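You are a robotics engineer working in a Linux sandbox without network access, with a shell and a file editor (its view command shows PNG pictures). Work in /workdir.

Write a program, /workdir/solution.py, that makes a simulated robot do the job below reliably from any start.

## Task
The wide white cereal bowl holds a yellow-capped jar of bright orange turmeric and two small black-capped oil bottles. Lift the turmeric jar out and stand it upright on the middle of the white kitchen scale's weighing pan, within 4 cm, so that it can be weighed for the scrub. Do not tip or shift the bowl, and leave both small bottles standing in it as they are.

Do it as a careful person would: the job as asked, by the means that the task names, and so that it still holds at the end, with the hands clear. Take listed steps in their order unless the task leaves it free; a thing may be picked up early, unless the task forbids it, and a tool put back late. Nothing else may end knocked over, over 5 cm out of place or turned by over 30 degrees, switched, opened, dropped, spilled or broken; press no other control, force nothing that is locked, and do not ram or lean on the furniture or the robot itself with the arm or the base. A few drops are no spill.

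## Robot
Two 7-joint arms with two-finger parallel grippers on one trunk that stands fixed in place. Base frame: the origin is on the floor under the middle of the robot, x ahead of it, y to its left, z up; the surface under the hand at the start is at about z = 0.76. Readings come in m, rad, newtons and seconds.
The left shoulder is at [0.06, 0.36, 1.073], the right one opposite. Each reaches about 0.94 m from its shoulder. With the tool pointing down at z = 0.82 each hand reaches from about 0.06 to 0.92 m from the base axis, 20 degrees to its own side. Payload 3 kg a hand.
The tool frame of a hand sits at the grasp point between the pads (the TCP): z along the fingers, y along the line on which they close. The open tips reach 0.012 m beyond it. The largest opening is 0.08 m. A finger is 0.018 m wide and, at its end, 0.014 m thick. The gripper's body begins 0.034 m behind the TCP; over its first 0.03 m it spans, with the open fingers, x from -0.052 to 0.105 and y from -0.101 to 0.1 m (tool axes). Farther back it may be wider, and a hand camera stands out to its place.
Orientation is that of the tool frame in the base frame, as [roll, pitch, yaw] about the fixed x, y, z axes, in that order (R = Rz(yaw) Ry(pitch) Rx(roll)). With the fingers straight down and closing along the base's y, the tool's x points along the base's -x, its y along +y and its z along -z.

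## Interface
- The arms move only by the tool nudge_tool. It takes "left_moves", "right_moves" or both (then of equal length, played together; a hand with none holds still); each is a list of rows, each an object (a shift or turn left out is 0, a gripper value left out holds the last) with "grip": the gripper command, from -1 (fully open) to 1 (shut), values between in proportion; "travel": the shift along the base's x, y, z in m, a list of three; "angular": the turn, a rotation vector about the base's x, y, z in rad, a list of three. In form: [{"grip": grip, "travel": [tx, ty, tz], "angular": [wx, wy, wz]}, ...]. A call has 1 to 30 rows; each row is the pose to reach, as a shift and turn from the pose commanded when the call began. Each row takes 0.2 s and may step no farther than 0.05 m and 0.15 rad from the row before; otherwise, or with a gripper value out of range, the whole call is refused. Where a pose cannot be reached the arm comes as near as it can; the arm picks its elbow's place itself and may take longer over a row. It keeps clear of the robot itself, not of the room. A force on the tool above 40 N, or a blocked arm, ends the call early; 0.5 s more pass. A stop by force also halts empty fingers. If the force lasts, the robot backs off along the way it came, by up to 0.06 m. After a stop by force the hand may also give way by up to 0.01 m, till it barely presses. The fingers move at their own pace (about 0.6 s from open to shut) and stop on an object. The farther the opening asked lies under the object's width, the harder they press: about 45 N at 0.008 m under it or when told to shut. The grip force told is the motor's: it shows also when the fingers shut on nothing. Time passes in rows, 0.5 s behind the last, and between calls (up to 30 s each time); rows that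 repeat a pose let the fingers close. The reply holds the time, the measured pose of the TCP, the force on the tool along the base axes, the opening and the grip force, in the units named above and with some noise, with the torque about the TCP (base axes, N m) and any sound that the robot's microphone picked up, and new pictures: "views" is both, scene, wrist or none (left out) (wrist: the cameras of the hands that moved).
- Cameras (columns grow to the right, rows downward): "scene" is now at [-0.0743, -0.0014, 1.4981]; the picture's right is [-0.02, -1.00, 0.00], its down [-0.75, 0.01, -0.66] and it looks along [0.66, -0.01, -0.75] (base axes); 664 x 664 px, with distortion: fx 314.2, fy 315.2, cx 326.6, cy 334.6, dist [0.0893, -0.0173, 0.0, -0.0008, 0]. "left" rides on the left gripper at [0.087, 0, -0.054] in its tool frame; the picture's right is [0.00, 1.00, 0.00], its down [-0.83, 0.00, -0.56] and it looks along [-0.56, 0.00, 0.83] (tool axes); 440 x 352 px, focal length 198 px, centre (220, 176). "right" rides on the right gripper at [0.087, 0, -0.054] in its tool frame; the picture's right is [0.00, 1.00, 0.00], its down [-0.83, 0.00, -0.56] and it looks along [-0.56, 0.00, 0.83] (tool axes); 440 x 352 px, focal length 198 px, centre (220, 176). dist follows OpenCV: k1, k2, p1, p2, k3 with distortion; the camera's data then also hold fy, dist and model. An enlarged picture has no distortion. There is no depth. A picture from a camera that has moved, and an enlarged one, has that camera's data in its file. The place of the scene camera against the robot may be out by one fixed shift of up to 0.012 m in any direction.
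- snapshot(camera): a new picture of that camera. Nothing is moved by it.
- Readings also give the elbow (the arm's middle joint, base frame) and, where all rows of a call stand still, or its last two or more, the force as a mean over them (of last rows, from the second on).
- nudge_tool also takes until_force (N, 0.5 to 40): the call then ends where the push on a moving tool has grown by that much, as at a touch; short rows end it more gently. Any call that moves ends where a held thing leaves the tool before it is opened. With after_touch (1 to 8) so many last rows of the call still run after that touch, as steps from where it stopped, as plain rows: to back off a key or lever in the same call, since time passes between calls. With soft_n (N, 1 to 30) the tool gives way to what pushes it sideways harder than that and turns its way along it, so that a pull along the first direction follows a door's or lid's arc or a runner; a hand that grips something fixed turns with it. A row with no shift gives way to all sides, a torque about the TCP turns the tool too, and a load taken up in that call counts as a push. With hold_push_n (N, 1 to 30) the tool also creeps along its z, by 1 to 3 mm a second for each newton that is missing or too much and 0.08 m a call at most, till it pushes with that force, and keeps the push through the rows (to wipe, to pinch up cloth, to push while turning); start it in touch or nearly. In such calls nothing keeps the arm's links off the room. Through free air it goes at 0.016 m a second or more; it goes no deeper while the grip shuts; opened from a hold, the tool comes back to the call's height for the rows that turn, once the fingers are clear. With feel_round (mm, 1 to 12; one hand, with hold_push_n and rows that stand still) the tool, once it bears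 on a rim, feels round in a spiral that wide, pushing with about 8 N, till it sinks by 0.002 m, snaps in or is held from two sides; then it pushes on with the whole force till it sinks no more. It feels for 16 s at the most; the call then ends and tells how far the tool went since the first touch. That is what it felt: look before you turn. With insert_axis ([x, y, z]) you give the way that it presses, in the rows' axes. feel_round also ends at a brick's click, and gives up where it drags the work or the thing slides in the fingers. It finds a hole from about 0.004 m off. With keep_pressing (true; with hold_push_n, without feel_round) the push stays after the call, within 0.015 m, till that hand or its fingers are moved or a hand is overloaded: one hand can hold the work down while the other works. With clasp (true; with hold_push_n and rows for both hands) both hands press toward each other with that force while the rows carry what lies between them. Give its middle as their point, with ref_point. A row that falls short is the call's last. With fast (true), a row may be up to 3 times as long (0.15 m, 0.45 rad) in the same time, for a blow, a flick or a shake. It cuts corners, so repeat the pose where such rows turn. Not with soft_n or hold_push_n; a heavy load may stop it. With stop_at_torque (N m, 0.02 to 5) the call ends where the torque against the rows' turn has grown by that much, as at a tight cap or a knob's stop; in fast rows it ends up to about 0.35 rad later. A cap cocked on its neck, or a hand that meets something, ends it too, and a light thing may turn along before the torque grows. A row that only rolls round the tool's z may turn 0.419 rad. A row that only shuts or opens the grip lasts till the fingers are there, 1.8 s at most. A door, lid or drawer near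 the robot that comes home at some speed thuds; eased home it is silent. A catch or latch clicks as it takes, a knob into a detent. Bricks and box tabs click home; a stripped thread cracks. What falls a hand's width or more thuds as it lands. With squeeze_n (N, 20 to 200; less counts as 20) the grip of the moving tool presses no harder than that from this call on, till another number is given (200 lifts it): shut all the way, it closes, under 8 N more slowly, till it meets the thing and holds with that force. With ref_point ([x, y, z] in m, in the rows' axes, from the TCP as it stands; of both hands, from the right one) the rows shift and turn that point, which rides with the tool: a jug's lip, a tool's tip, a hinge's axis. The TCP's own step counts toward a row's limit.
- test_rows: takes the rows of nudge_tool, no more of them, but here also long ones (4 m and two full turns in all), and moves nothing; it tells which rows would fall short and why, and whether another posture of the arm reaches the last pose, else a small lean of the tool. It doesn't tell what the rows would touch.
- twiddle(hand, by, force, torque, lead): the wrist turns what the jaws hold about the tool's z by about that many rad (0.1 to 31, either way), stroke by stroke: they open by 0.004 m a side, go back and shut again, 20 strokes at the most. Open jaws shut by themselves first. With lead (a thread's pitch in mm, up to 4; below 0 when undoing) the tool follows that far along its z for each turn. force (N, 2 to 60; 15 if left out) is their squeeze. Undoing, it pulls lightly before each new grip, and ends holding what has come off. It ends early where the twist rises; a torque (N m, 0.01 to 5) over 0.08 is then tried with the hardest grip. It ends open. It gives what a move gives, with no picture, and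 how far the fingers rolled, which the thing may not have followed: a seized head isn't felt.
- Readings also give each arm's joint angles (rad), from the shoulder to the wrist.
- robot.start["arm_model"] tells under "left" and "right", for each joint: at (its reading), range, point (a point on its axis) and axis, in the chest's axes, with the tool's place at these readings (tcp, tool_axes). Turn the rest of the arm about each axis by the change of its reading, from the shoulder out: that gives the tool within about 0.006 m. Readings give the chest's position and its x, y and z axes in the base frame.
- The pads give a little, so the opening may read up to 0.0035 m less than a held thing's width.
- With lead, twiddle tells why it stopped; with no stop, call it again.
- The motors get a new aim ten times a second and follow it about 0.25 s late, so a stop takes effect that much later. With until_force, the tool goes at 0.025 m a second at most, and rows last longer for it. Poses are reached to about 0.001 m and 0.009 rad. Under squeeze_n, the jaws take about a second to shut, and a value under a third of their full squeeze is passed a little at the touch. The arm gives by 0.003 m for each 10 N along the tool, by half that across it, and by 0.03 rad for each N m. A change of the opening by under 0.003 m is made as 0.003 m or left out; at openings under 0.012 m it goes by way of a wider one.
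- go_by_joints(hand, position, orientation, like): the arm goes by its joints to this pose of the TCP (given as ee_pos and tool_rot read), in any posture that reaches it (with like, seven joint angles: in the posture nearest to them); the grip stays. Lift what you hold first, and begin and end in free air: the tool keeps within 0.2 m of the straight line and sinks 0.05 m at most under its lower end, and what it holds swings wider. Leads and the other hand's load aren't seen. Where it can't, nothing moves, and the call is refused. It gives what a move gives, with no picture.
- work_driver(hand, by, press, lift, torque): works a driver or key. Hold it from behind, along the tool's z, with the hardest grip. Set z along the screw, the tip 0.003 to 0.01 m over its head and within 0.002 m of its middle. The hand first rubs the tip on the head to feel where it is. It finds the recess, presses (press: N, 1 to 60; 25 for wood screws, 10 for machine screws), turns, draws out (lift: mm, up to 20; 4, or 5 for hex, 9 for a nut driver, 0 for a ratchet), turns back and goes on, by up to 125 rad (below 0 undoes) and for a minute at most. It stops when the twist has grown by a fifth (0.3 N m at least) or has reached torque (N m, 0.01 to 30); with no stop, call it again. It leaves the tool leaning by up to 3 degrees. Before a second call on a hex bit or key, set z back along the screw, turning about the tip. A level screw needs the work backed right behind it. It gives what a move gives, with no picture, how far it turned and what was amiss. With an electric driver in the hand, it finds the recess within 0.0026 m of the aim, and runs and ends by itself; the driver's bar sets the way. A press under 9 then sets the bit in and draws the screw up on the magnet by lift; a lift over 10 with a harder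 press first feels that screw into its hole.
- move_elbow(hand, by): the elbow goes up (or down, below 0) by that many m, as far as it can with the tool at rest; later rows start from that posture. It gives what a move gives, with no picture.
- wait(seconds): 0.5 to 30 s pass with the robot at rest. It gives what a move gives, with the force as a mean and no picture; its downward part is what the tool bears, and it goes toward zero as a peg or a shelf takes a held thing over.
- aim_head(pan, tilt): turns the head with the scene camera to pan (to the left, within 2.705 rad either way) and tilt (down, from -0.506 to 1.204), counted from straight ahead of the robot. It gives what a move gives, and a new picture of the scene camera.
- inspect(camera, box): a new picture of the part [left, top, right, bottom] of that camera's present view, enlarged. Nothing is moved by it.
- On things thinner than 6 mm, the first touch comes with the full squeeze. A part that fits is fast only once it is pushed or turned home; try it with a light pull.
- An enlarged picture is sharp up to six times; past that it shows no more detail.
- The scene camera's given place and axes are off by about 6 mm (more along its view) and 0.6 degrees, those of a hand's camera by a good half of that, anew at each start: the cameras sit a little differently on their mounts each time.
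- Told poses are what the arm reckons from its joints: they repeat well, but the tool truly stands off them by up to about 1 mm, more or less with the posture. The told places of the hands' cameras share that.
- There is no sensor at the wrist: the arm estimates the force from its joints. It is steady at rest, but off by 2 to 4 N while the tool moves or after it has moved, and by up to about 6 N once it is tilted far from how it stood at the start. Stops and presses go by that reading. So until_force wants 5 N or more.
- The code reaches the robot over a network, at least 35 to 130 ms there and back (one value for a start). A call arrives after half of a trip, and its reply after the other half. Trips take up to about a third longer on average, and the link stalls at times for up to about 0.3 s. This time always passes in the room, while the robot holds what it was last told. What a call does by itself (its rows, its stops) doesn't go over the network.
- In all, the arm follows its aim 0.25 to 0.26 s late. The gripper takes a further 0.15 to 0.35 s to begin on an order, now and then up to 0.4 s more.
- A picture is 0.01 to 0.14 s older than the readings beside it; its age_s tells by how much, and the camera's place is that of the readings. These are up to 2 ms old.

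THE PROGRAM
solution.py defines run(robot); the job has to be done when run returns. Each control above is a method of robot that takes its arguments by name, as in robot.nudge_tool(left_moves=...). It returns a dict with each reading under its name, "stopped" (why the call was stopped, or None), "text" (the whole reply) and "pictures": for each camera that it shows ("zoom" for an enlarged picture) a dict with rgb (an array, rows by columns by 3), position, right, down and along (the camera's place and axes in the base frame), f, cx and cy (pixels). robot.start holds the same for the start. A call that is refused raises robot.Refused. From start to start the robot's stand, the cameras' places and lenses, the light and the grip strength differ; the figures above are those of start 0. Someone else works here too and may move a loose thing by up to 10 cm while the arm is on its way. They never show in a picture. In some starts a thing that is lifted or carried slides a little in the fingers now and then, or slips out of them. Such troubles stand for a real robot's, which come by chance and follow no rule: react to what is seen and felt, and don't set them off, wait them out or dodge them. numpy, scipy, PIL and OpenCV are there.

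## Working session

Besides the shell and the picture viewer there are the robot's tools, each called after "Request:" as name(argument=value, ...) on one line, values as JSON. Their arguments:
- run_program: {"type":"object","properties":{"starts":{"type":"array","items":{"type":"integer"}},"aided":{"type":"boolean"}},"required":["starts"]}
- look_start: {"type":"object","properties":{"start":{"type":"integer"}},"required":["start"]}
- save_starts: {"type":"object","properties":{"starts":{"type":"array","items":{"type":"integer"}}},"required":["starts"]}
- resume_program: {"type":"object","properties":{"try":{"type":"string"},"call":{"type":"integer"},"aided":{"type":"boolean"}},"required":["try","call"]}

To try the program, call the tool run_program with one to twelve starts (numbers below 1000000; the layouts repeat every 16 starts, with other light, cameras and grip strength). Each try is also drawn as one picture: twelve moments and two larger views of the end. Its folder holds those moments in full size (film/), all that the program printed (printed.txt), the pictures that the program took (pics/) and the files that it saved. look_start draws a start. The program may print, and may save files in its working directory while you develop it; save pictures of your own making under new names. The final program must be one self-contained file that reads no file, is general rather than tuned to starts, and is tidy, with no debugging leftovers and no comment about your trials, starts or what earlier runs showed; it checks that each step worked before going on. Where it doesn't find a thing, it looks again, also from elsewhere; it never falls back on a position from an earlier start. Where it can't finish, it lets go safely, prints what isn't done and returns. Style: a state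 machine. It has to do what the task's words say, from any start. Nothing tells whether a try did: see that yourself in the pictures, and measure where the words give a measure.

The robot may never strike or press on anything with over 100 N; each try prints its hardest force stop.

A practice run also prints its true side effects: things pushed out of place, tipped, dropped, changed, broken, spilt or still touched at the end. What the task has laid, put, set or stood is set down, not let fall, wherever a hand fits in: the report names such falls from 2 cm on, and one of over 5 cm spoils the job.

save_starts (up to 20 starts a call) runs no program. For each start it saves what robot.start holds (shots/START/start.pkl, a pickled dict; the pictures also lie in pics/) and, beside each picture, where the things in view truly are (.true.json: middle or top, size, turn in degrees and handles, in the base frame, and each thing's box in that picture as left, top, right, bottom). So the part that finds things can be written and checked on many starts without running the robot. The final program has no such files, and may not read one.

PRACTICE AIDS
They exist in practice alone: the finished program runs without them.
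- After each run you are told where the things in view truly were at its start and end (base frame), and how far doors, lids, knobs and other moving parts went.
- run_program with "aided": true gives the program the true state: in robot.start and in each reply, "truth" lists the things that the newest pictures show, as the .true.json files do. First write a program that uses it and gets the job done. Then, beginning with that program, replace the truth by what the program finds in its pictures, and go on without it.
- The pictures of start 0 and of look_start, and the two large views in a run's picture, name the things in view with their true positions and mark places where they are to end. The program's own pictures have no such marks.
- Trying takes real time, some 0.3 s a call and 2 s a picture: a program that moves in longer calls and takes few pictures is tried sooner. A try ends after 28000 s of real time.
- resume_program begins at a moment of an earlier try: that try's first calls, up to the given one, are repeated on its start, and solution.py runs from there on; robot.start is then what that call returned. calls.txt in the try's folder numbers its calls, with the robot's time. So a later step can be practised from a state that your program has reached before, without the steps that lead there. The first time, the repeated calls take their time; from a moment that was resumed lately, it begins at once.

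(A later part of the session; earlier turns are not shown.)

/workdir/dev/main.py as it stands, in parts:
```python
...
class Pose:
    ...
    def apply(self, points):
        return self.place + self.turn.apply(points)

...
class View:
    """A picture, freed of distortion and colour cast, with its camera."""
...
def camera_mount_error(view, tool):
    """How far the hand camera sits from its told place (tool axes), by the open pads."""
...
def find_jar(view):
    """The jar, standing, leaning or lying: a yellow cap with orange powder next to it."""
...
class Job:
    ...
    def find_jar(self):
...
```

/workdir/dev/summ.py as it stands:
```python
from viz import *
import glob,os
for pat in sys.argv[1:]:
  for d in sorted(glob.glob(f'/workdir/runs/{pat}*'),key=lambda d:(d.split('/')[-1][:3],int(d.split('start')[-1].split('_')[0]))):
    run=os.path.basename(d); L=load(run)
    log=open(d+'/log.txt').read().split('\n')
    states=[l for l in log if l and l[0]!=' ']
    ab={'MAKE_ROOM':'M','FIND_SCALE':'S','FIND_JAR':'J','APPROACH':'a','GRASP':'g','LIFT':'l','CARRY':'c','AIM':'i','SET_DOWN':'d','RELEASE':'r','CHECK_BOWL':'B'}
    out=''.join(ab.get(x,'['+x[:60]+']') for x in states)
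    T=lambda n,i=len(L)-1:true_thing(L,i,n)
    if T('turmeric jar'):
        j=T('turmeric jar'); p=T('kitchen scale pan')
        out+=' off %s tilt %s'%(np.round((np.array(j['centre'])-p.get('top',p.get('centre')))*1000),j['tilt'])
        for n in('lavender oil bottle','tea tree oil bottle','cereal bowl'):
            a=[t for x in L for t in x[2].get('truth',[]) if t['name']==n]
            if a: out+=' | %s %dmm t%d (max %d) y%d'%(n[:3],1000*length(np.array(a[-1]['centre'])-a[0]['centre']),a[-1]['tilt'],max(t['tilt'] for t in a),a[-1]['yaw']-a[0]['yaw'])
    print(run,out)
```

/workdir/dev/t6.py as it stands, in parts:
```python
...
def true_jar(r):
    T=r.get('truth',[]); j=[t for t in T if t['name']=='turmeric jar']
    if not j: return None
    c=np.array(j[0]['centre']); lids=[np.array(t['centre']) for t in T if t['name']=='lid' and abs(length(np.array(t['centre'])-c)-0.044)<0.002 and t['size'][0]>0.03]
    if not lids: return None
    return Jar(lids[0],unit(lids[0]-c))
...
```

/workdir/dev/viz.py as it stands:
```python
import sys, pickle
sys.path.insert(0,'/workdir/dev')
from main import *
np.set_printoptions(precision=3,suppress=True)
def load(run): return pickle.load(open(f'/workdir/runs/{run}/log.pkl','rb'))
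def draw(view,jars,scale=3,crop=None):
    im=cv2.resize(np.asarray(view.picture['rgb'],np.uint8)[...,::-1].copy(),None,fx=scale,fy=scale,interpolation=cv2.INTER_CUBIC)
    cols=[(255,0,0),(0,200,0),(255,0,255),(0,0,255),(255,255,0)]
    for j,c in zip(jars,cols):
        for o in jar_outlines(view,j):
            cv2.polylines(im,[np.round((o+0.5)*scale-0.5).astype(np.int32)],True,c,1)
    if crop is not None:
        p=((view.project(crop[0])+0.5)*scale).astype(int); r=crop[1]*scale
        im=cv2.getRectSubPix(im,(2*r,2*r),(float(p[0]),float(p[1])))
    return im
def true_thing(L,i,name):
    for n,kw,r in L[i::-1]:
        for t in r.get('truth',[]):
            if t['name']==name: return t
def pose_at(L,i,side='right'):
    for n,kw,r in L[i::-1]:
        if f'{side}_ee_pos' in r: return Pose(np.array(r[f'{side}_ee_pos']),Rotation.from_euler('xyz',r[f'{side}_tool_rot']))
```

View /workdir/runs/014_start4/film.png

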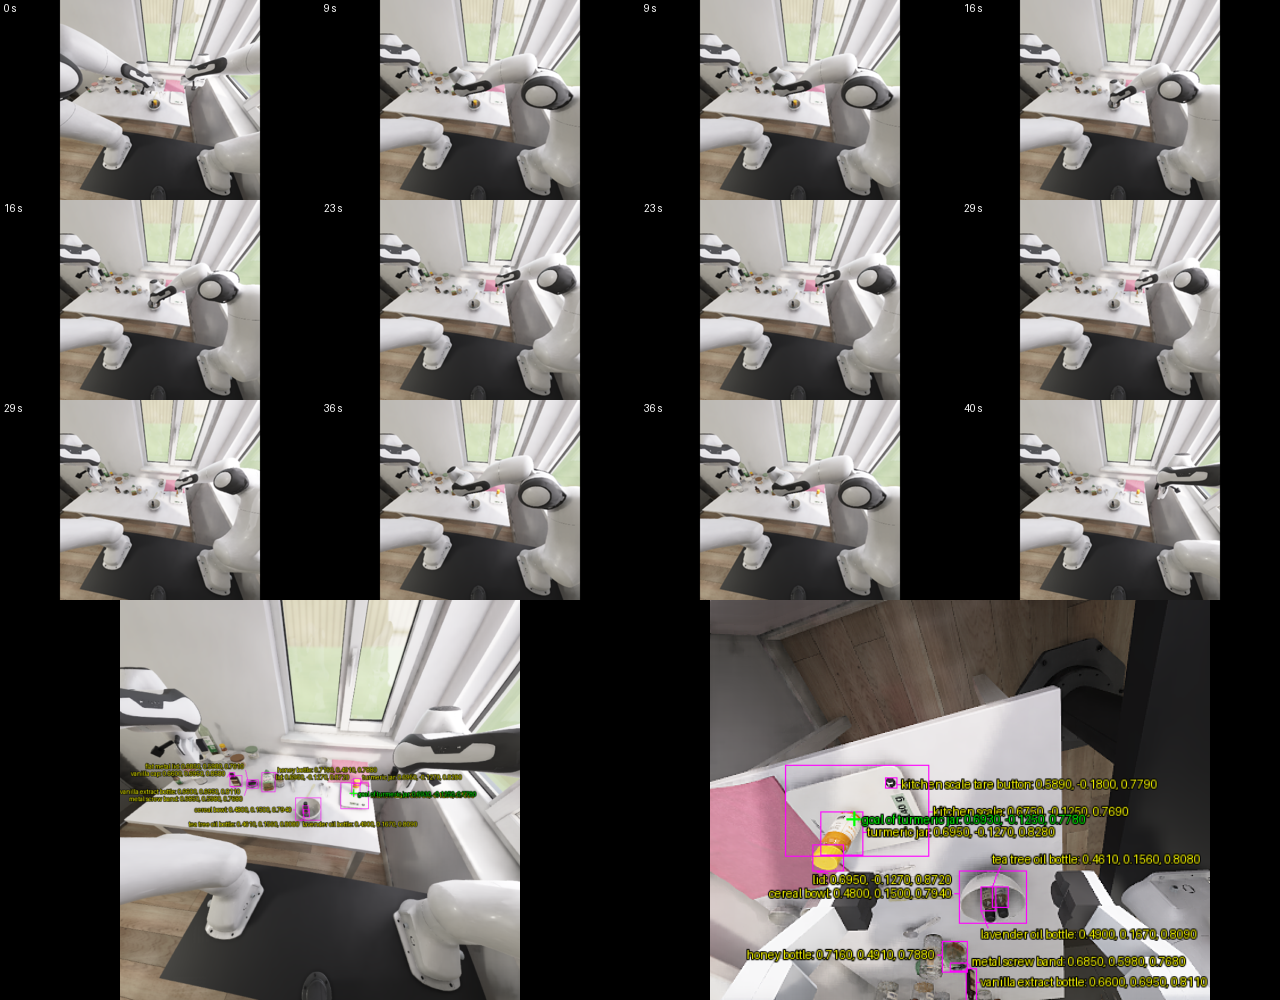

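Request:
run_program(starts=[17,18,19,20,21,22,23,24,25,26,27,28], aided=true)

```text
start 17: the program ran to its end; ended at 107 s after 126 calls; force stops 0; side effects: none; picture: runs/015_start17/film.png
truly, at the start (base frame, m): turmeric jar middle [0.48, 0.133, 0.82], turned -90.0 degrees; kitchen scale pan top [0.693, -0.125, 0.778], turned -90.0 degrees; cereal bowl middle [0.48, 0.15, 0.794], turned -90.0 degrees; lavender oil bottle middle [0.489, 0.168, 0.809], turned -87.0 degrees; tea tree oil bottle middle [0.458, 0.162, 0.812], turned -95.0 degrees; lid middle [0.481, 0.136, 0.864], turned -90.0 degrees; lid middle [0.489, 0.168, 0.843], turned -87.0 degrees; lid middle [0.458, 0.163, 0.846], turned -95.0 degrees; kitchen scale tare button middle [0.589, -0.18, 0.779], slid to -0.0 (shut 0.0, open 0.002); kitchen scale middle [0.675, -0.125, 0.769], turned -90.0 degrees; mixing spatula middle [0.67, 0.175, 0.762], turned -12.0 degrees; large measuring spoon middle [0.715, 0.308, 0.769], turned 20.0 degrees; quilted glass jar middle [0.711, 0.401, 0.811], turned -90.0 degrees; medium measuring spoon middle [0.709, 0.1, 0.766], turned 7.0 degrees; small measuring spoon middle [0.691, 0.051, 0.765], turned -2.0 degrees; honey bottle middle [0.716, 0.491, 0.788], turned -66.0 degrees
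truly, at the end (base frame, m): turmeric jar middle [0.693, -0.128, 0.828], turned -95.0 degrees; kitchen scale pan top [0.693, -0.125, 0.778], turned -90.0 degrees; cereal bowl middle [0.48, 0.15, 0.794], turned -90.0 degrees; lavender oil bottle middle [0.49, 0.167, 0.809], turned -86.0 degrees; tea tree oil bottle middle [0.461, 0.156, 0.808], turned -98.0 degrees; kitchen scale tare button middle [0.589, -0.18, 0.779], slid to -0.0 (shut 0.0, open 0.002); lid middle [0.693, -0.128, 0.872], turned -95.0 degrees; vanilla cap middle [0.66, 0.695, 0.858], turned -78.0 degrees; kitchen scale middle [0.675, -0.125, 0.769], turned -90.0 degrees; vanilla extract bottle middle [0.66, 0.695, 0.811], turned -78.0 degrees; metal screw band middle [0.685, 0.598, 0.768], turned -60.0 degrees; honey bottle middle [0.716, 0.491, 0.788], turned -66.0 degrees; flat metal lid middle [0.685, 0.598, 0.761], turned -76.0 degrees
truly, parts that move: kitchen scale tare button slides from 0 (shut) to 2 (open) mm: -0 at the start, -0 to -0 on the way, -0 at the end
Not done: the jar was not seen standing on the pan's middle: the step FIND_JAR had to be repeated too often

start 18: the program ran to its end; ended at 65 s after 46 calls; force stops 0; side effects: none; picture: runs/015_start18/film.png
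truly, at the start (base frame, m): turmeric jar middle [0.53, 0.133, 0.82], turned -90.0 degrees; kitchen scale pan top [0.743, -0.125, 0.778], turned -90.0 degrees; cereal bowl middle [0.53, 0.15, 0.794], turned -90.0 degrees; lavender oil bottle middle [0.539, 0.168, 0.809], turned -87.0 degrees; tea tree oil bottle middle [0.508, 0.162, 0.812], turned -95.0 degrees; lid middle [0.539, 0.168, 0.843], turned -87.0 degrees; lid middle [0.531, 0.136, 0.864], turned -90.0 degrees; lid middle [0.508, 0.163, 0.846], turned -95.0 degrees; quilted glass jar middle [0.761, 0.401, 0.811], turned -90.0 degrees; kitchen scale tare button middle [0.639, -0.18, 0.779], slid to -0.0 (shut 0.0, open 0.002); large measuring spoon middle [0.765, 0.308, 0.769], turned 20.0 degrees; mixing spatula middle [0.72, 0.175, 0.762], turned -12.0 degrees; honey bottle middle [0.766, 0.491, 0.788], turned -66.0 degrees; kitchen scale middle [0.725, -0.125, 0.769], turned -90.0 degrees; medium measuring spoon middle [0.759, 0.1, 0.766], turned 7.0 degrees; small measuring spoon middle [0.741, 0.051, 0.765], turned -2.0 degrees
truly, at the end (base frame, m): turmeric jar middle [0.746, -0.131, 0.828], turned -97.0 degrees; kitchen scale pan top [0.743, -0.125, 0.778], turned -90.0 degrees; cereal bowl middle [0.53, 0.15, 0.794], turned -90.0 degrees; lavender oil bottle middle [0.54, 0.167, 0.808], turned -86.0 degrees; tea tree oil bottle middle [0.51, 0.156, 0.808], turned -94.0 degrees; kitchen scale tare button middle [0.639, -0.18, 0.779], slid to -0.0 (shut 0.0, open 0.002); lid middle [0.746, -0.131, 0.872], turned -97.0 degrees; vanilla cap middle [0.71, 0.695, 0.858], turned -78.0 degrees; kitchen scale middle [0.725, -0.125, 0.769], turned -90.0 degrees; vanilla extract bottle middle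 [0.71, 0.695, 0.811], turned -78.0 degrees
truly, parts that move: kitchen scale tare button slides from 0 (shut) to 2 (open) mm: -0 at the start, -0 to -0 on the way, -0 at the end
Done: the turmeric jar stands on the middle of the scale's pan.

start 19: the program ran to its end; ended at 38 s after 25 calls; force stops 0; side effects: none; picture: runs/015_start19/film.png
truly, at the start (base frame, m): turmeric jar middle [0.53, 0.084, 0.82], turned -90.0 degrees; kitchen scale pan top [0.743, -0.175, 0.778], turned -90.0 degrees; cereal bowl middle [0.53, 0.1, 0.794], turned -90.0 degrees; lavender oil bottle middle [0.539, 0.119, 0.809], turned -87.0 degrees; tea tree oil bottle middle [0.508, 0.113, 0.812], turned -95.0 degrees; lid middle [0.508, 0.113, 0.846], turned -95.0 degrees; lid middle [0.531, 0.086, 0.864], turned -90.0 degrees; lid middle [0.539, 0.118, 0.843], turned -87.0 degrees; kitchen scale tare button middle [0.639, -0.23, 0.779], slid to -0.0 (shut 0.0, open 0.002); mixing spatula middle [0.72, 0.125, 0.762], turned -12.0 degrees; quilted glass jar middle [0.761, 0.351, 0.811], turned -90.0 degrees; large measuring spoon middle [0.765, 0.258, 0.769], turned 20.0 degrees; kitchen scale middle [0.725, -0.175, 0.769], turned -90.0 degrees; medium measuring spoon middle [0.759, 0.05, 0.766], turned 7.0 degrees; small measuring spoon middle [0.741, 0.001, 0.765], turned -2.0 degrees; honey bottle middle [0.766, 0.441, 0.788], turned -66.0 degrees
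truly, at the end (base frame, m): turmeric jar middle [0.741, -0.176, 0.828], turned -105.0 degrees; kitchen scale pan top [0.743, -0.175, 0.778], turned -90.0 degrees; cereal bowl middle [0.53, 0.1, 0.794], turned -90.0 degrees; lavender oil bottle middle [0.54, 0.117, 0.808], turned -86.0 degrees; tea tree oil bottle middle [0.511, 0.106, 0.808], turned -99.0 degrees; kitchen scale tare button middle [0.639, -0.23, 0.779], slid to -0.0 (shut 0.0, open 0.002); lid middle [0.741, -0.176, 0.872], turned -105.0 degrees; vanilla cap middle [0.71, 0.645, 0.858], turned -78.0 degrees; kitchen scale middle [0.725, -0.175, 0.769], turned -90.0 degrees; lid middle [0.51, 0.106, 0.843], turned -99.0 degrees; lid middle [0.54, 0.115, 0.843], turned -86.0 degrees; vanilla extract bottle middle [0.71, 0.645, 0.811], turned -78.0 degrees
truly, parts that move: kitchen scale tare button slides from 0 (shut) to 2 (open) mm: -0 at the start, -0 to -0 on the way, -0 at the end
Done: the turmeric jar stands on the middle of the scale's pan.

start 20: the program ran to its end; ended at 40 s after 25 calls; force stops 0; side effects: none; picture: runs/015_start20/film.png
truly, at the start (base frame, m): turmeric jar middle [0.48, 0.134, 0.82], turned -90.0 degrees; kitchen scale pan top [0.693, -0.125, 0.778], turned -90.0 degrees; cereal bowl middle [0.48, 0.15, 0.794], turned -90.0 degrees; lavender oil bottle middle [0.489, 0.169, 0.809], turned -87.0 degrees; tea tree oil bottle middle [0.458, 0.163, 0.812], turned -95.0 degrees; lid middle [0.481, 0.136, 0.864], turned -90.0 degrees; lid middle [0.489, 0.168, 0.843], turned -87.0 degrees; lid middle [0.458, 0.163, 0.846], turned -95.0 degrees; kitchen scale tare button middle [0.589, -0.18, 0.779], slid to -0.0 (shut 0.0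, open 0.002); kitchen scale middle [0.675, -0.125, 0.769], turned -90.0 degrees; mixing spatula middle [0.67, 0.175, 0.762], turned -12.0 degrees; medium measuring spoon middle [0.709, 0.1, 0.766], turned 7.0 degrees; large measuring spoon middle [0.715, 0.308, 0.769], turned 20.0 degrees; small measuring spoon middle [0.691, 0.051, 0.765], turned -2.0 degrees; quilted glass jar middle [0.711, 0.401, 0.811], turned -90.0 degrees; honey bottle middle [0.716, 0.491, 0.788], turned -66.0 degrees
truly, at the end (base frame, m): turmeric jar middle [0.694, -0.126, 0.828], turned -99.0 degrees; kitchen scale pan top [0.693, -0.125, 0.778], turned -90.0 degrees; cereal bowl middle [0.48, 0.15, 0.794], turned -90.0 degrees; lavender oil bottle middle [0.49, 0.167, 0.808], turned -85.0 degrees; tea tree oil bottle middle [0.461, 0.157, 0.808], turned -93.0 degrees; kitchen scale tare button middle [0.589, -0.18, 0.779], slid to -0.0 (shut 0.0, open 0.002); lid middle [0.694, -0.126, 0.872], turned -99.0 degrees; vanilla cap middle [0.66, 0.695, 0.858], turned -78.0 degrees; kitchen scale middle [0.675, -0.125, 0.769], turned -90.0 degrees; vanilla extract bottle middle [0.66, 0.695, 0.811], turned -78.0 degrees; second window handle middle [0.426, -0.579, 1.327], turned to 0.0 degrees (shut 0.0, open 90.0); metal screw band middle [0.685, 0.599, 0.768], turned -60.0 degrees; honey bottle middle [0.716, 0.491, 0.788], turned -66.0 degrees; flat metal lid middle [0.685, 0.598, 0.761], turned -76.0 degrees
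truly, parts that move: kitchen scale tare button slides from 0 (shut) to 2 (open) mm: -0 at the start, -0 to -0 on the way, -0 at the end; second window handle turns from 0 (shut) to 90 (open) degrees: 0 at the start, 0 to 0 on the way, 0 at the end
Done: the turmeric jar stands on the middle of the scale's pan.

start 21: the program ran to its end; ended at 41 s after 25 calls; force stops 0; side effects: none; picture: runs/015_start21/film.png
truly, at the start (base frame, m): turmeric jar middle [0.53, 0.134, 0.82], turned -90.0 degrees; kitchen scale pan top [0.743, -0.125, 0.778], turned -90.0 degrees; cereal bowl middle [0.53, 0.15, 0.794], turned -90.0 degrees; lavender oil bottle middle [0.539, 0.169, 0.809], turned -87.0 degrees; tea tree oil bottle middle [0.508, 0.163, 0.812], turned -95.0 degrees; lid middle [0.531, 0.136, 0.864], turned -90.0 degrees; lid middle [0.539, 0.168, 0.843], turned -87.0 degrees; lid middle [0.508, 0.163, 0.846], turned -95.0 degrees; kitchen scale tare button middle [0.639, -0.18, 0.779], slid to -0.0 (shut 0.0, open 0.002); mixing spatula middle [0.72, 0.175, 0.762], turned -12.0 degrees; large measuring spoon middle [0.765, 0.308, 0.769], turned 20.0 degrees; quilted glass jar middle [0.761, 0.401, 0.811], turned -90.0 degrees; medium measuring spoon middle [0.759, 0.1, 0.766], turned 7.0 degrees; small measuring spoon middle [0.741, 0.051, 0.765], turned -2.0 degrees; kitchen scale middle [0.725, -0.125, 0.769], turned -90.0 degrees; honey bottle middle [0.766, 0.491, 0.788], turned -66.0 degrees
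truly, at the end (base frame, m): turmeric jar middle [0.744, -0.127, 0.828], turned -97.0 degrees; kitchen scale pan top [0.743, -0.125, 0.778], turned -90.0 degrees; cereal bowl middle [0.53, 0.15, 0.794], turned -90.0 degrees; lavender oil bottle middle [0.54, 0.167, 0.808], turned -85.0 degrees; tea tree oil bottle middle [0.511, 0.156, 0.808], turned -96.0 degrees; kitchen scale tare button middle [0.639, -0.18, 0.779], slid to -0.0 (shut 0.0, open 0.002); lid middle [0.744, -0.127, 0.872], turned -97.0 degrees; vanilla cap middle [0.71, 0.695, 0.858], turned -78.0 degrees; kitchen scale middle [0.725, -0.125, 0.769], turned -90.0 degrees; vanilla extract bottle middle [0.71, 0.695, 0.811], turned -78.0 degrees
truly, parts that move: kitchen scale tare button slides from 0 (shut) to 2 (open) mm: -0 at the start, -0 to -0 on the way, -0 at the end
Done: the turmeric jar stands on the middle of the scale's pan.

start 22: the program ran to its end; ended at 40 s after 25 calls; force stops 0; side effects: none; picture: runs/015_start22/film.png
truly, at the start (base frame, m): turmeric jar middle [0.53, 0.083, 0.82], turned -90.0 degrees; kitchen scale pan top [0.743, -0.175, 0.778], turned -90.0 degrees; cereal bowl middle [0.53, 0.1, 0.794], turned -90.0 degrees; lavender oil bottle middle [0.539, 0.118, 0.809], turned -87.0 degrees; tea tree oil bottle middle [0.508, 0.112, 0.812], turned -95.0 degrees; lid middle [0.531, 0.086, 0.864], turned -90.0 degrees; lid middle [0.508, 0.113, 0.846], turned -95.0 degrees; lid middle [0.539, 0.118, 0.843], turned -87.0 degrees; kitchen scale tare button middle [0.639, -0.23, 0.779], slid to -0.0 (shut 0.0, open 0.002); mixing spatula middle [0.72, 0.125, 0.762], turned -12.0 degrees; quilted glass jar middle [0.761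, 0.351, 0.811], turned -90.0 degrees; large measuring spoon middle [0.765, 0.258, 0.769], turned 20.0 degrees; kitchen scale middle [0.725, -0.175, 0.769], turned -90.0 degrees; medium measuring spoon middle [0.759, 0.05, 0.766], turned 7.0 degrees; small measuring spoon middle [0.741, 0.001, 0.765], turned -2.0 degrees; honey bottle middle [0.766, 0.441, 0.788], turned -66.0 degrees
truly, at the end (base frame, m): turmeric jar middle [0.742, -0.178, 0.828], turned -103.0 degrees; kitchen scale pan top [0.743, -0.175, 0.778], turned -90.0 degrees; cereal bowl middle [0.53, 0.1, 0.794], turned -90.0 degrees; lavender oil bottle middle [0.54, 0.117, 0.808], turned -86.0 degrees; tea tree oil bottle middle [0.51, 0.106, 0.808], turned -98.0 degrees; kitchen scale tare button middle [0.639, -0.23, 0.779], slid to -0.0 (shut 0.0, open 0.002); lid middle [0.742, -0.178, 0.872], turned -103.0 degrees; kitchen scale middle [0.725, -0.175, 0.769], turned -90.0 degrees; lid middle [0.51, 0.106, 0.843], turned -98.0 degrees; lid middle [0.54, 0.115, 0.843], turned -86.0 degrees; vanilla extract bottle middle [0.71, 0.645, 0.811], turned -78.0 degrees
truly, parts that move: kitchen scale tare button slides from 0 (shut) to 2 (open) mm: -0 at the start, -0 to -0 on the way, -0 at the end
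Done: the turmeric jar stands on the middle of the scale's pan.

start 23: the program ran to its end; ended at 42 s after 25 calls; force stops 0; side effects: none; picture: runs/015_start23/film.png
truly, at the start (base frame, m): turmeric jar middle [0.48, 0.133, 0.82], turned -90.0 degrees; kitchen scale pan top [0.693, -0.125, 0.778], turned -90.0 degrees; cereal bowl middle [0.48, 0.15, 0.794], turned -90.0 degrees; lavender oil bottle middle [0.489, 0.168, 0.809], turned -87.0 degrees; tea tree oil bottle middle [0.458, 0.162, 0.812], turned -95.0 degrees; lid middle [0.489, 0.168, 0.843], turned -87.0 degrees; lid middle [0.481, 0.136, 0.864], turned -90.0 degrees; lid middle [0.458, 0.163, 0.846], turned -95.0 degrees; mixing spatula middle [0.67, 0.175, 0.762], turned -12.0 degrees; quilted glass jar middle [0.711, 0.401, 0.811], turned -90.0 degrees; large measuring spoon middle [0.715, 0.308, 0.769], turned 20.0 degrees; kitchen scale tare button middle [0.589, -0.18, 0.779], slid to -0.0 (shut 0.0, open 0.002); medium measuring spoon middle [0.709, 0.1, 0.766], turned 7.0 degrees; honey bottle middle [0.716, 0.491, 0.788], turned -66.0 degrees; small measuring spoon middle [0.691, 0.051, 0.765], turned -2.0 degrees; kitchen scale middle [0.675, -0.125, 0.769], turned -90.0 degrees
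truly, at the end (base frame, m): turmeric jar middle [0.695, -0.127, 0.828], turned -101.0 degrees; kitchen scale pan top [0.693, -0.125, 0.778], turned -90.0 degrees; cereal bowl middle [0.48, 0.15, 0.794], turned -90.0 degrees; lavender oil bottle middle [0.49, 0.167, 0.809], turned -86.0 degrees; tea tree oil bottle middle [0.461, 0.156, 0.808], turned -100.0 degrees; kitchen scale tare button middle [0.589, -0.18, 0.779], slid to -0.0 (shut 0.0, open 0.002); lid middle [0.695, -0.127, 0.872], turned -101.0 degrees; kitchen scale middle [0.675, -0.125, 0.769], turned -90.0 degrees; vanilla extract bottle middle [0.66, 0.695, 0.811], turned -78.0 degrees; metal screw band middle [0.685, 0.598, 0.768], turned -60.0 degrees; honey bottle middle [0.716, 0.491, 0.788], turned -66.0 degrees; flat metal lid middle [0.685, 0.598, 0.761], turned -76.0 degrees
truly, parts that move: kitchen scale tare button slides from 0 (shut) to 2 (open) mm: -0 at the start, -0 to -0 on the way, -0 at the end
Done: the turmeric jar stands on the middle of the scale's pan.

start 24: the program ran to its end; ended at 53 s after 34 calls; force stops 0; side effects: none; picture: runs/015_start24/film.png
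truly, at the start (base frame, m): turmeric jar middle [0.53, 0.133, 0.82], turned -90.0 degrees; kitchen scale pan top [0.743, -0.125, 0.778], turned -90.0 degrees; cereal bowl middle [0.53, 0.15, 0.794], turned -90.0 degrees; lavender oil bottle middle [0.539, 0.168, 0.809], turned -87.0 degrees; tea tree oil bottle middle [0.508, 0.162, 0.812], turned -95.0 degrees; lid middle [0.531, 0.136, 0.864], turned -90.0 degrees; lid middle [0.539, 0.168, 0.843], turned -87.0 degrees; lid middle [0.508, 0.163, 0.846], turned -95.0 degrees; kitchen scale tare button middle [0.639, -0.18, 0.779], slid to -0.0 (shut 0.0, open 0.002); kitchen scale middle [0.725, -0.125, 0.769], turned -90.0 degrees; mixing spatula middle [0.72, 0.175, 0.762], turned -12.0 degrees; quilted glass jar middle [0.761, 0.401, 0.811], turned -90.0 degrees; large measuring spoon middle [0.765, 0.308, 0.769], turned 20.0 degrees; medium measuring spoon middle [0.759, 0.1, 0.766], turned 7.0 degrees; small measuring spoon middle [0.741, 0.051, 0.765], turned -2.0 degrees; honey bottle middle [0.766, 0.491, 0.788], turned -66.0 degrees
truly, at the end (base frame, m): turmeric jar middle [0.744, -0.124, 0.828], turned -96.0 degrees; kitchen scale pan top [0.743, -0.125, 0.778], turned -90.0 degrees; cereal bowl middle [0.53, 0.15, 0.794], turned -90.0 degrees; lavender oil bottle middle [0.54, 0.167, 0.808], turned -86.0 degrees; tea tree oil bottle middle [0.51, 0.156, 0.808], turned -98.0 degrees; kitchen scale tare button middle [0.639, -0.18, 0.779], slid to -0.0 (shut 0.0, open 0.002); lid middle [0.744, -0.124, 0.872], turned -96.0 degrees; vanilla cap middle [0.71, 0.695, 0.858], turned -78.0 degrees; kitchen scale middle [0.725, -0.125, 0.769], turned -90.0 degrees; vanilla extract bottle middle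 [0.71, 0.695, 0.811], turned -78.0 degrees
truly, parts that move: kitchen scale tare button slides from 0 (shut) to 2 (open) mm: -0 at the start, -0 to -0 on the way, -0 at the end
Done: the turmeric jar stands on the middle of the scale's pan.

start 25: the program ran to its end; ended at 39 s after 25 calls; force stops 0; side effects: none; picture: runs/015_start25/film.png
truly, at the start (base frame, m): turmeric jar middle [0.53, 0.084, 0.82], turned -90.0 degrees; kitchen scale pan top [0.743, -0.175, 0.778], turned -90.0 degrees; cereal bowl middle [0.53, 0.1, 0.794], turned -90.0 degrees; lavender oil bottle middle [0.539, 0.119, 0.809], turned -87.0 degrees; tea tree oil bottle middle [0.508, 0.113, 0.812], turned -95.0 degrees; lid middle [0.508, 0.113, 0.846], turned -95.0 degrees; lid middle [0.539, 0.118, 0.843], turned -87.0 degrees; lid middle [0.531, 0.086, 0.864], turned -90.0 degrees; kitchen scale tare button middle [0.639, -0.23, 0.779], slid to -0.0 (shut 0.0, open 0.002); kitchen scale middle [0.725, -0.175, 0.769], turned -90.0 degrees; mixing spatula middle [0.72, 0.125, 0.762], turned -12.0 degrees; quilted glass jar middle [0.761, 0.351, 0.811], turned -90.0 degrees; large measuring spoon middle [0.765, 0.258, 0.769], turned 20.0 degrees; small measuring spoon middle [0.741, 0.001, 0.765], turned -2.0 degrees; medium measuring spoon middle [0.759, 0.05, 0.766], turned 7.0 degrees; honey bottle middle [0.766, 0.441, 0.788], turned -66.0 degrees
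truly, at the end (base frame, m): turmeric jar middle [0.745, -0.18, 0.828], turned -100.0 degrees; kitchen scale pan top [0.743, -0.175, 0.778], turned -90.0 degrees; cereal bowl middle [0.53, 0.1, 0.794], turned -90.0 degrees; lavender oil bottle middle [0.54, 0.117, 0.808], turned -86.0 degrees; tea tree oil bottle middle [0.511, 0.106, 0.808], turned -99.0 degrees; kitchen scale tare button middle [0.639, -0.23, 0.779], slid to -0.0 (shut 0.0, open 0.002); lid middle [0.745, -0.18, 0.872], turned -100.0 degrees; vanilla cap middle [0.71, 0.645, 0.858], turned -78.0 degrees; kitchen scale middle [0.725, -0.175, 0.769], turned -90.0 degrees; lid middle [0.51, 0.106, 0.843], turned -99.0 degrees; lid middle [0.54, 0.116, 0.843], turned -86.0 degrees; vanilla extract bottle middle [0.71, 0.645, 0.811], turned -78.0 degrees
truly, parts that move: kitchen scale tare button slides from 0 (shut) to 2 (open) mm: -0 at the start, -0 to -0 on the way, -0 at the end
Done: the turmeric jar stands on the middle of the scale's pan.

start 26: the program ran to its end; ended at 41 s after 28 calls; force stops 0; side effects: none; picture: runs/015_start26/film.png
truly, at the start (base frame, m): turmeric jar middle [0.48, 0.133, 0.82], turned -90.0 degrees; kitchen scale pan top [0.693, -0.125, 0.778], turned -90.0 degrees; cereal bowl middle [0.48, 0.15, 0.794], turned -90.0 degrees; lavender oil bottle middle [0.489, 0.168, 0.809], turned -87.0 degrees; tea tree oil bottle middle [0.458, 0.162, 0.812], turned -95.0 degrees; lid middle [0.489, 0.168, 0.843], turned -87.0 degrees; lid middle [0.481, 0.136, 0.864], turned -90.0 degrees; lid middle [0.458, 0.163, 0.846], turned -95.0 degrees; quilted glass jar middle [0.711, 0.401, 0.811], turned -90.0 degrees; large measuring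 spoon middle [0.715, 0.308, 0.769], turned 20.0 degrees; mixing spatula middle [0.67, 0.175, 0.762], turned -12.0 degrees; kitchen scale tare button middle [0.589, -0.18, 0.779], slid to -0.0 (shut 0.0, open 0.002); honey bottle middle [0.716, 0.491, 0.788], turned -66.0 degrees; medium measuring spoon middle [0.709, 0.1, 0.766], turned 7.0 degrees; kitchen scale middle [0.675, -0.125, 0.769], turned -90.0 degrees; small measuring spoon middle [0.691, 0.051, 0.765], turned -2.0 degrees
truly, at the end (base frame, m): turmeric jar middle [0.694, -0.13, 0.828], turned -96.0 degrees; kitchen scale pan top [0.693, -0.125, 0.778], turned -90.0 degrees; cereal bowl middle [0.48, 0.15, 0.794], turned -90.0 degrees; lavender oil bottle middle [0.49, 0.167, 0.808], turned -86.0 degrees; tea tree oil bottle middle [0.46, 0.156, 0.808], turned -94.0 degrees; kitchen scale tare button middle [0.589, -0.18, 0.779], slid to -0.0 (shut 0.0, open 0.002); lid middle [0.694, -0.13, 0.872], turned -96.0 degrees; vanilla cap middle [0.66, 0.695, 0.858], turned -78.0 degrees; kitchen scale middle [0.675, -0.125, 0.769], turned -90.0 degrees; vanilla extract bottle middle [0.66, 0.695, 0.811], turned -78.0 degrees; metal screw band middle [0.685, 0.598, 0.768], turned -60.0 degrees; honey bottle middle [0.716, 0.491, 0.788], turned -66.0 degrees; flat metal lid middle [0.685, 0.598, 0.761], turned -76.0 degrees
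truly, parts that move: kitchen scale tare button slides from 0 (shut) to 2 (open) mm: -0 at the start, -0 to -0 on the way, -0 at the end
Done: the turmeric jar stands on the middle of the scale's pan.

start 27: the program ran to its end; ended at 43 s after 25 calls; force stops 0; side effects: none; picture: runs/015_start27/film.png
truly, at the start (base frame, m): turmeric jar middle [0.53, 0.133, 0.82], turned -90.0 degrees; kitchen scale pan top [0.743, -0.125, 0.778], turned -90.0 degrees; cereal bowl middle [0.53, 0.15, 0.794], turned -90.0 degrees; lavender oil bottle middle [0.539, 0.168, 0.809], turned -87.0 degrees; tea tree oil bottle middle [0.508, 0.162, 0.812], turned -95.0 degrees; lid middle [0.539, 0.168, 0.843], turned -87.0 degrees; lid middle [0.531, 0.136, 0.864], turned -90.0 degrees; lid middle [0.508, 0.163, 0.846], turned -95.0 degrees; quilted glass jar middle [0.761, 0.401, 0.811], turned -90.0 degrees; mixing spatula middle [0.72, 0.175, 0.762], turned -12.0 degrees; large measuring spoon middle [0.765, 0.308, 0.769], turned 20.0 degrees; kitchen scale tare button middle [0.639, -0.18, 0.779], slid to -0.0 (shut 0.0, open 0.002); medium measuring spoon middle [0.759, 0.1, 0.766], turned 7.0 degrees; honey bottle middle [0.766, 0.491, 0.788], turned -66.0 degrees; small measuring spoon middle [0.741, 0.051, 0.765], turned -2.0 degrees; kitchen scale middle [0.725, -0.125, 0.769], turned -90.0 degrees
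truly, at the end (base frame, m): turmeric jar middle [0.745, -0.129, 0.828], turned -101.0 degrees; kitchen scale pan top [0.743, -0.125, 0.778], turned -90.0 degrees; cereal bowl middle [0.53, 0.15, 0.794], turned -90.0 degrees; lavender oil bottle middle [0.54, 0.167, 0.808], turned -86.0 degrees; tea tree oil bottle middle [0.51, 0.156, 0.808], turned -99.0 degrees; kitchen scale tare button middle [0.639, -0.18, 0.779], slid to -0.0 (shut 0.0, open 0.002); lid middle [0.745, -0.129, 0.872], turned -101.0 degrees; vanilla cap middle [0.71, 0.695, 0.858], turned -78.0 degrees; kitchen scale middle [0.725, -0.125, 0.769], turned -90.0 degrees; second window handle middle [0.476, -0.579, 1.327], turned to 0.0 degrees (shut 0.0, open 90.0); vanilla extract bottle middle [0.71, 0.695, 0.811], turned -78.0 degrees
truly, parts that move: kitchen scale tare button slides from 0 (shut) to 2 (open) mm: -0 at the start, -0 to -0 on the way, -0 at the end; second window handle turns from 0 (shut) to 90 (open) degrees: 0 at the start, 0 to 0 on the way, 0 at the end
Done: the turmeric jar stands on the middle of the scale's pan.

start 28: the program ran to its end; ended at 41 s after 25 calls; force stops 0; side effects: none; picture: runs/015_start28/film.png
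truly, at the start (base frame, m): turmeric jar middle [0.53, 0.133, 0.82], turned -90.0 degrees; kitchen scale pan top [0.743, -0.125, 0.778], turned -90.0 degrees; cereal bowl middle [0.53, 0.15, 0.794], turned -90.0 degrees; lavender oil bottle middle [0.539, 0.168, 0.809], turned -87.0 degrees; tea tree oil bottle middle [0.508, 0.162, 0.812], turned -95.0 degrees; lid middle [0.539, 0.168, 0.843], turned -87.0 degrees; lid middle [0.531, 0.136, 0.864], turned -90.0 degrees; lid middle [0.508, 0.163, 0.846], turned -95.0 degrees; kitchen scale tare button middle [0.639, -0.18, 0.779], slid to -0.0 (shut 0.0, open 0.002); quilted glass jar middle [0.761, 0.401, 0.811], turned -90.0 degrees; large measuring spoon middle [0.765, 0.308, 0.769], turned 20.0 degrees; mixing spatula middle [0.72, 0.175, 0.762], turned -12.0 degrees; honey bottle middle [0.766, 0.491, 0.788], turned -66.0 degrees; kitchen scale middle [0.725, -0.125, 0.769], turned -90.0 degrees; medium measuring spoon middle [0.759, 0.1, 0.766], turned 7.0 degrees; small measuring spoon middle [0.741, 0.051, 0.765], turned -2.0 degrees
truly, at the end (base frame, m): turmeric jar middle [0.743, -0.126, 0.828], turned -97.0 degrees; kitchen scale pan top [0.743, -0.125, 0.778], turned -90.0 degrees; cereal bowl middle [0.53, 0.15, 0.794], turned -90.0 degrees; lavender oil bottle middle [0.54, 0.167, 0.808], turned -85.0 degrees; tea tree oil bottle middle [0.51, 0.156, 0.808], turned -95.0 degrees; kitchen scale tare button middle [0.639, -0.18, 0.779], slid to -0.0 (shut 0.0, open 0.002); lid middle [0.743, -0.126, 0.872], turned -97.0 degrees; vanilla cap middle [0.71, 0.695, 0.858], turned -78.0 degrees; kitchen scale middle [0.725, -0.125, 0.769], turned -90.0 degrees; vanilla extract bottle middle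 [0.71, 0.695, 0.811], turned -78.0 degrees
truly, parts that move: kitchen scale tare button slides from 0 (shut) to 2 (open) mm: -0 at the start, -0 to -0 on the way, -0 at the end
Done: the turmeric jar stands on the middle of the scale's pan.
```

```bash
cd /workdir/dev && python summ.py 015
```

```text
015_start17 MSJaglcidrJSJSJSJSJSJSJSJSJSJSJS[END ["the jar was not seen standing on the pan's middle: the] off [ 0. -3. 50.] tilt 0 | lav 1mm t3 (max 3) y1 | tea 7mm t1 (max 2) y-3 | cer 0mm t0 (max 0) y0
015_start18 MSJJagJagJaglcidrJB[END []] off [ 3. -6. 50.] tilt 0 | lav 1mm t2 (max 3) y1 | tea 7mm t1 (max 1) y1 | cer 0mm t0 (max 0) y0
015_start19 MSJaglcidrJB[END []] off [-2. -1. 50.] tilt 0 | lav 2mm t3 (max 3) y1 | tea 8mm t1 (max 1) y-4 | cer 0mm t0 (max 0) y0
015_start20 MSJaglcidrJB[END []] off [ 1. -1. 50.] tilt 0 | lav 2mm t2 (max 3) y2 | tea 7mm t1 (max 1) y2 | cer 0mm t0 (max 0) y0
015_start21 MSJaglcidrJB[END []] off [ 1. -2. 50.] tilt 0 | lav 2mm t2 (max 3) y2 | tea 8mm t1 (max 1) y-1 | cer 0mm t0 (max 0) y0
015_start22 MSJaglcidrJB[END []] off [-1. -3. 50.] tilt 0 | lav 1mm t3 (max 3) y1 | tea 7mm t1 (max 1) y-3 | cer 0mm t0 (max 0) y0
015_start23 MSJaglcidrJB[END []] off [ 2. -2. 50.] tilt 0 | lav 1mm t3 (max 3) y1 | tea 7mm t1 (max 1) y-5 | cer 0mm t0 (max 0) y0
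015_start24 MSJagJaglcidrJB[END []] off [ 1.  1. 50.] tilt 0 | lav 1mm t2 (max 3) y1 | tea 7mm t1 (max 1) y-3 | cer 0mm t0 (max 0) y0
015_start25 MSJaglcidrJB[END []] off [ 2. -5. 50.] tilt 0 | lav 2mm t2 (max 3) y1 | tea 8mm t1 (max 1) y-4 | cer 0mm t0 (max 0) y0
015_start26 MSJJaglcidrJB[END []] off [ 1. -5. 50.] tilt 0 | lav 1mm t2 (max 2) y1 | tea 7mm t1 (max 1) y1 | cer 0mm t0 (max 0) y0
015_start27 MSJaglcidrJB[END []] off [ 2. -4. 50.] tilt 0 | lav 1mm t3 (max 3) y1 | tea 7mm t1 (max 1) y-4 | cer 0mm t0 (max 0) y0
015_start28 MSJaglcidrJB[END []] off [ 0. -1. 50.] tilt 0 | lav 1mm t2 (max 3) y2 | tea 7mm t1 (max 1) y0 | cer 0mm t0 (max 0) y0
```

```bash
cd /workdir; grep -v snapshot runs/015_start18/log.txt | cut -c1-150 | sed -n 3,32p; echo ===;  grep -v snapshot runs/015_start24/log.txt | cut -c1-150 | sed -n 4,16p; cd dev; python t6.py 015_start18 015_start24 | sed 's/array//g' | grep w0.066; grep -n "snapshot\|^[A-Z]" ../runs/015_start17/log.txt | sed -n 15,30p | tr '\n' ' '; ls ../runs/015_start17/pics | head -14| tr '\n' ' '; ls ../runs/015_start18/pics| tr '\n' ' '
```

```text
FIND_SCALE
FIND_JAR
   4 7.9 [0.5231, 0.1078, 0.9859] 0.08 0.1  
    jar [0.532 0.131 0.868] [ 0.015 -0.013  1.   ] bowl None mount [0.    0.003 0.002]
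FIND_JAR
   6 9.5 [0.4957, 0.1909, 0.9848] 0.08 0.2  
    jar [0.532 0.135 0.863] [0.031 0.024 0.999] bowl [0.532 0.147 0.828] [0.51  0.161 0.854] [0.541 0.166 0.854] mount [0.    0.003 0.002]
APPROACH
   8 10.8 [0.4956, 0.1912, 0.985] 0.066 0.1  
   9 13.0 [0.5317, 0.1342, 0.9042] 0.066 0.1  
    jar [0.531 0.135 0.863] [-0.004  0.024  1.   ] bowl [0.532 0.147 0.828] [0.51  0.161 0.854] [0.541 0.166 0.854] mount [0.    0.003 0.002]
GRASP
   11 16.1 [0.5308, 0.1341, 0.8433] 0.066 0.0  
   13 17.9 [0.5309, 0.1342, 0.9038] 0.066 0.1  
FIND_JAR
   14 19.1 [0.5308, 0.1342, 0.9039] 0.08 0.1  
   15 21.4 [0.4949, 0.1942, 0.9846] 0.08 0.0  
    jar [0.532 0.135 0.872] [-0.008 -0.012  1.   ] bowl [0.532 0.147 0.828] [0.51  0.161 0.854] [0.54  0.166 0.854] mount [0.    0.003 0.002]
APPROACH
   17 23.0 [0.4945, 0.1946, 0.9844] 0.066 0.1  
   18 25.1 [0.5321, 0.1358, 0.9146] 0.066 0.0  
    jar [0.531 0.134 0.863] [-0.003  0.026  1.   ] bowl [0.532 0.147 0.828] [0.51  0.161 0.854] [0.54  0.166 0.854] mount [0.    0.003 0.002]
GRASP
   20 28.6 [0.5317, 0.1329, 0.8433] 0.066 0.1  
   22 30.5 [0.5307, 0.1334, 0.9033] 0.066 0.0  
FIND_JAR
   23 31.6 [0.5307, 0.1335, 0.9034] 0.08 0.0  
   24 33.8 [0.4954, 0.1933, 0.9857] 0.08 0.0  
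    jar [0.532 0.135 0.872] [-0.005 -0.006  1.   ] bowl [0.532 0.147 0.828] [0.509 0.161 0.854] [0.54  0.165 0.854] mount [0.    0.003 0.002]
APPROACH
===
FIND_JAR
   3 8.6 [0.4957, 0.1908, 0.9857] 0.08 0.1  
    jar [0.531 0.136 0.867] [-0.021  0.07   0.997] bowl [0.531 0.148 0.828] [0.508 0.163 0.854] [0.539 0.167 0.854] mount [ 0.005 -0.001  0.004]
APPROACH
   5 10.2 [0.4952, 0.1917, 0.9854] 0.0659 0.0  
   6 12.3 [0.5318, 0.1335, 0.9081] 0.0659 0.2  
    jar [0.531 0.134 0.864] [0.007 0.012 1.   ] bowl [0.531 0.148 0.828] [0.508 0.163 0.854] [0.539 0.167 0.854] mount [ 0.005 -0.001  0.004]
GRASP
   8 15.5 [0.5298, 0.1347, 0.8454] 0.0659 0.0  
   10 17.1 [0.5314, 0.1333, 0.9044] 0.0659 0.1  
FIND_JAR
   11 18.3 [0.5308, 0.1336, 0.9045] 0.08 0.0  
   12 20.4 [0.4946, 0.1938, 0.9861] 0.08 0.1  
015_start18 10 w0.066 d0.13 tilt  4 | fit [ 0. -1. -1.]  3 s 0.84 | find (([ 0., -1., -2.]), 2) 0.13s
015_start18 12 w0.066 d0.09 tilt  4 | fit [ 0. -0. -2.]  2 s 0.66 | find (([-0.,  7., -8.]), 6) 0.13s
015_start18 19 w0.066 d0.13 tilt  4 | fit [ 0. -2. -1.]  3 s 0.82 | find (([ 0., -1., -2.]), 2) 0.13s
015_start18 21 w0.066 d0.10 tilt  4 | fit [-1.  7. -8.]  7 s 0.51 | find (([-1.,  7., -8.]), 7) 0.14s
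015_start18 28 w0.066 d0.13 tilt  4 | fit [ 0. -2. -1.]  3 s 0.85 | find (([ 0., -2., -1.]), 3) 0.12s
015_start18 30 w0.066 d0.09 tilt  4 | fit [-0. -0. -2.]  2 s 0.68 | find (([-1.,  8., -9.]), 7) 0.13s
015_start24 7 w0.066 d0.13 tilt  4 | fit [-2. -1. -0.]  3 s 0.85 | find (([-2., -0., -1.]), 2) 0.12s
015_start24 9 w0.066 d0.10 tilt  4 | fit [-3.  6. -6.]  4 s 0.54 | find (([-3.,  7., -6.]), 5) 0.13s
015_start24 16 w0.066 d0.13 tilt  4 | fit [-1. -1. -0.]  3 s 0.86 | find (([-1., -1., -1.]), 2) 0.12s
015_start24 18 w0.066 d0.10 tilt  4 | fit [-1.  0. -1.]  2 s 0.70 | find (([-1.,  1., -2.]), 1) 0.12s
31:SET_DOWN 36:   17 snapshot right  38:RELEASE 41:FIND_JAR 44:   22 snapshot right  46:FIND_SCALE 47:   23 snapshot right  49:   25 snapshot right  50:   26 snapshot left  51:   27 snapshot scene  53:   29 snapshot right  54:FIND_JAR 56:   31 snapshot right  58:FIND_SCALE 59:   32 snapshot right  61:   34 snapshot right  000_left.json 000_left.png 000_right.json 000_right.png 000_scene.json 000_scene.png 002_right.json 002_right.png 005_right.json 005_right.png 008_right.json 008_right.png 011_right.json 011_right.png 000_left.json 000_left.png 000_right.json 000_right.png 000_scene.json 000_scene.png 002_right.json 002_right.png 003_left.json 003_left.png 006_right.json 006_right.png 008_right.json 008_right.png 012_right.json 012_right.png 014_right.json 014_right.png 019_right.json 019_right.png 023_right.json 023_right.png 025_right.json 025_right.png 030_right.json 030_right.png 034_right.json 034_right.png 036_right.json 036_right.png 040_right.json 040_right.png 043_right.json 043_right.png 046_right.json 046_right.png 052_right.json 052_right.png 055_right.json 055_right.png 
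```

```bash
cd /workdir/dev; cat >> viz.py <<'EOF'
def view_at(L,i):
    errs=[]
    for k,(n,kw,r) in enumerate(L[:i+1]):
        if 'right' in (r.get('pictures') or {}) and k>2 and [x[2]['right_width'] for x in L[k::-1] if 'right_width' in x[2]][0]>0.079:
            e=camera_mount_error(View(r['pictures']['right']),pose_at(L,k))
            if e is not None: errs.append(e)
    return View(L[i][2]['pictures']['right'],pose_at(L,i).turn.apply(np.median(errs,axis=0)) if errs else 0)
EOF
python - <<'EOF'
from viz import *
from t6 import true_jar
L=load('015_start18'); v=view_at(L,21); tj=true_jar(L[21][2]); j=find_jar(v)
a=draw(v,[tj,j],2)
y,o=v.warm_colours
b=cv2.resize((np.dstack([0*y,y,o])*255).astype('u1'),None,fx=2,fy=2)
L=load('015_start17')
c=[cv2.resize(L[i][2]['pictures']['right']['rgb'][...,::-1].astype('u1'),None,fx=1,fy=1) for i in (22,29)]
cv2.imwrite('../pics/a.png',np.hstack([a[:,220:660],b[:,220:660],np.vstack(c)]))
EOF
```

```text
(no output)
```

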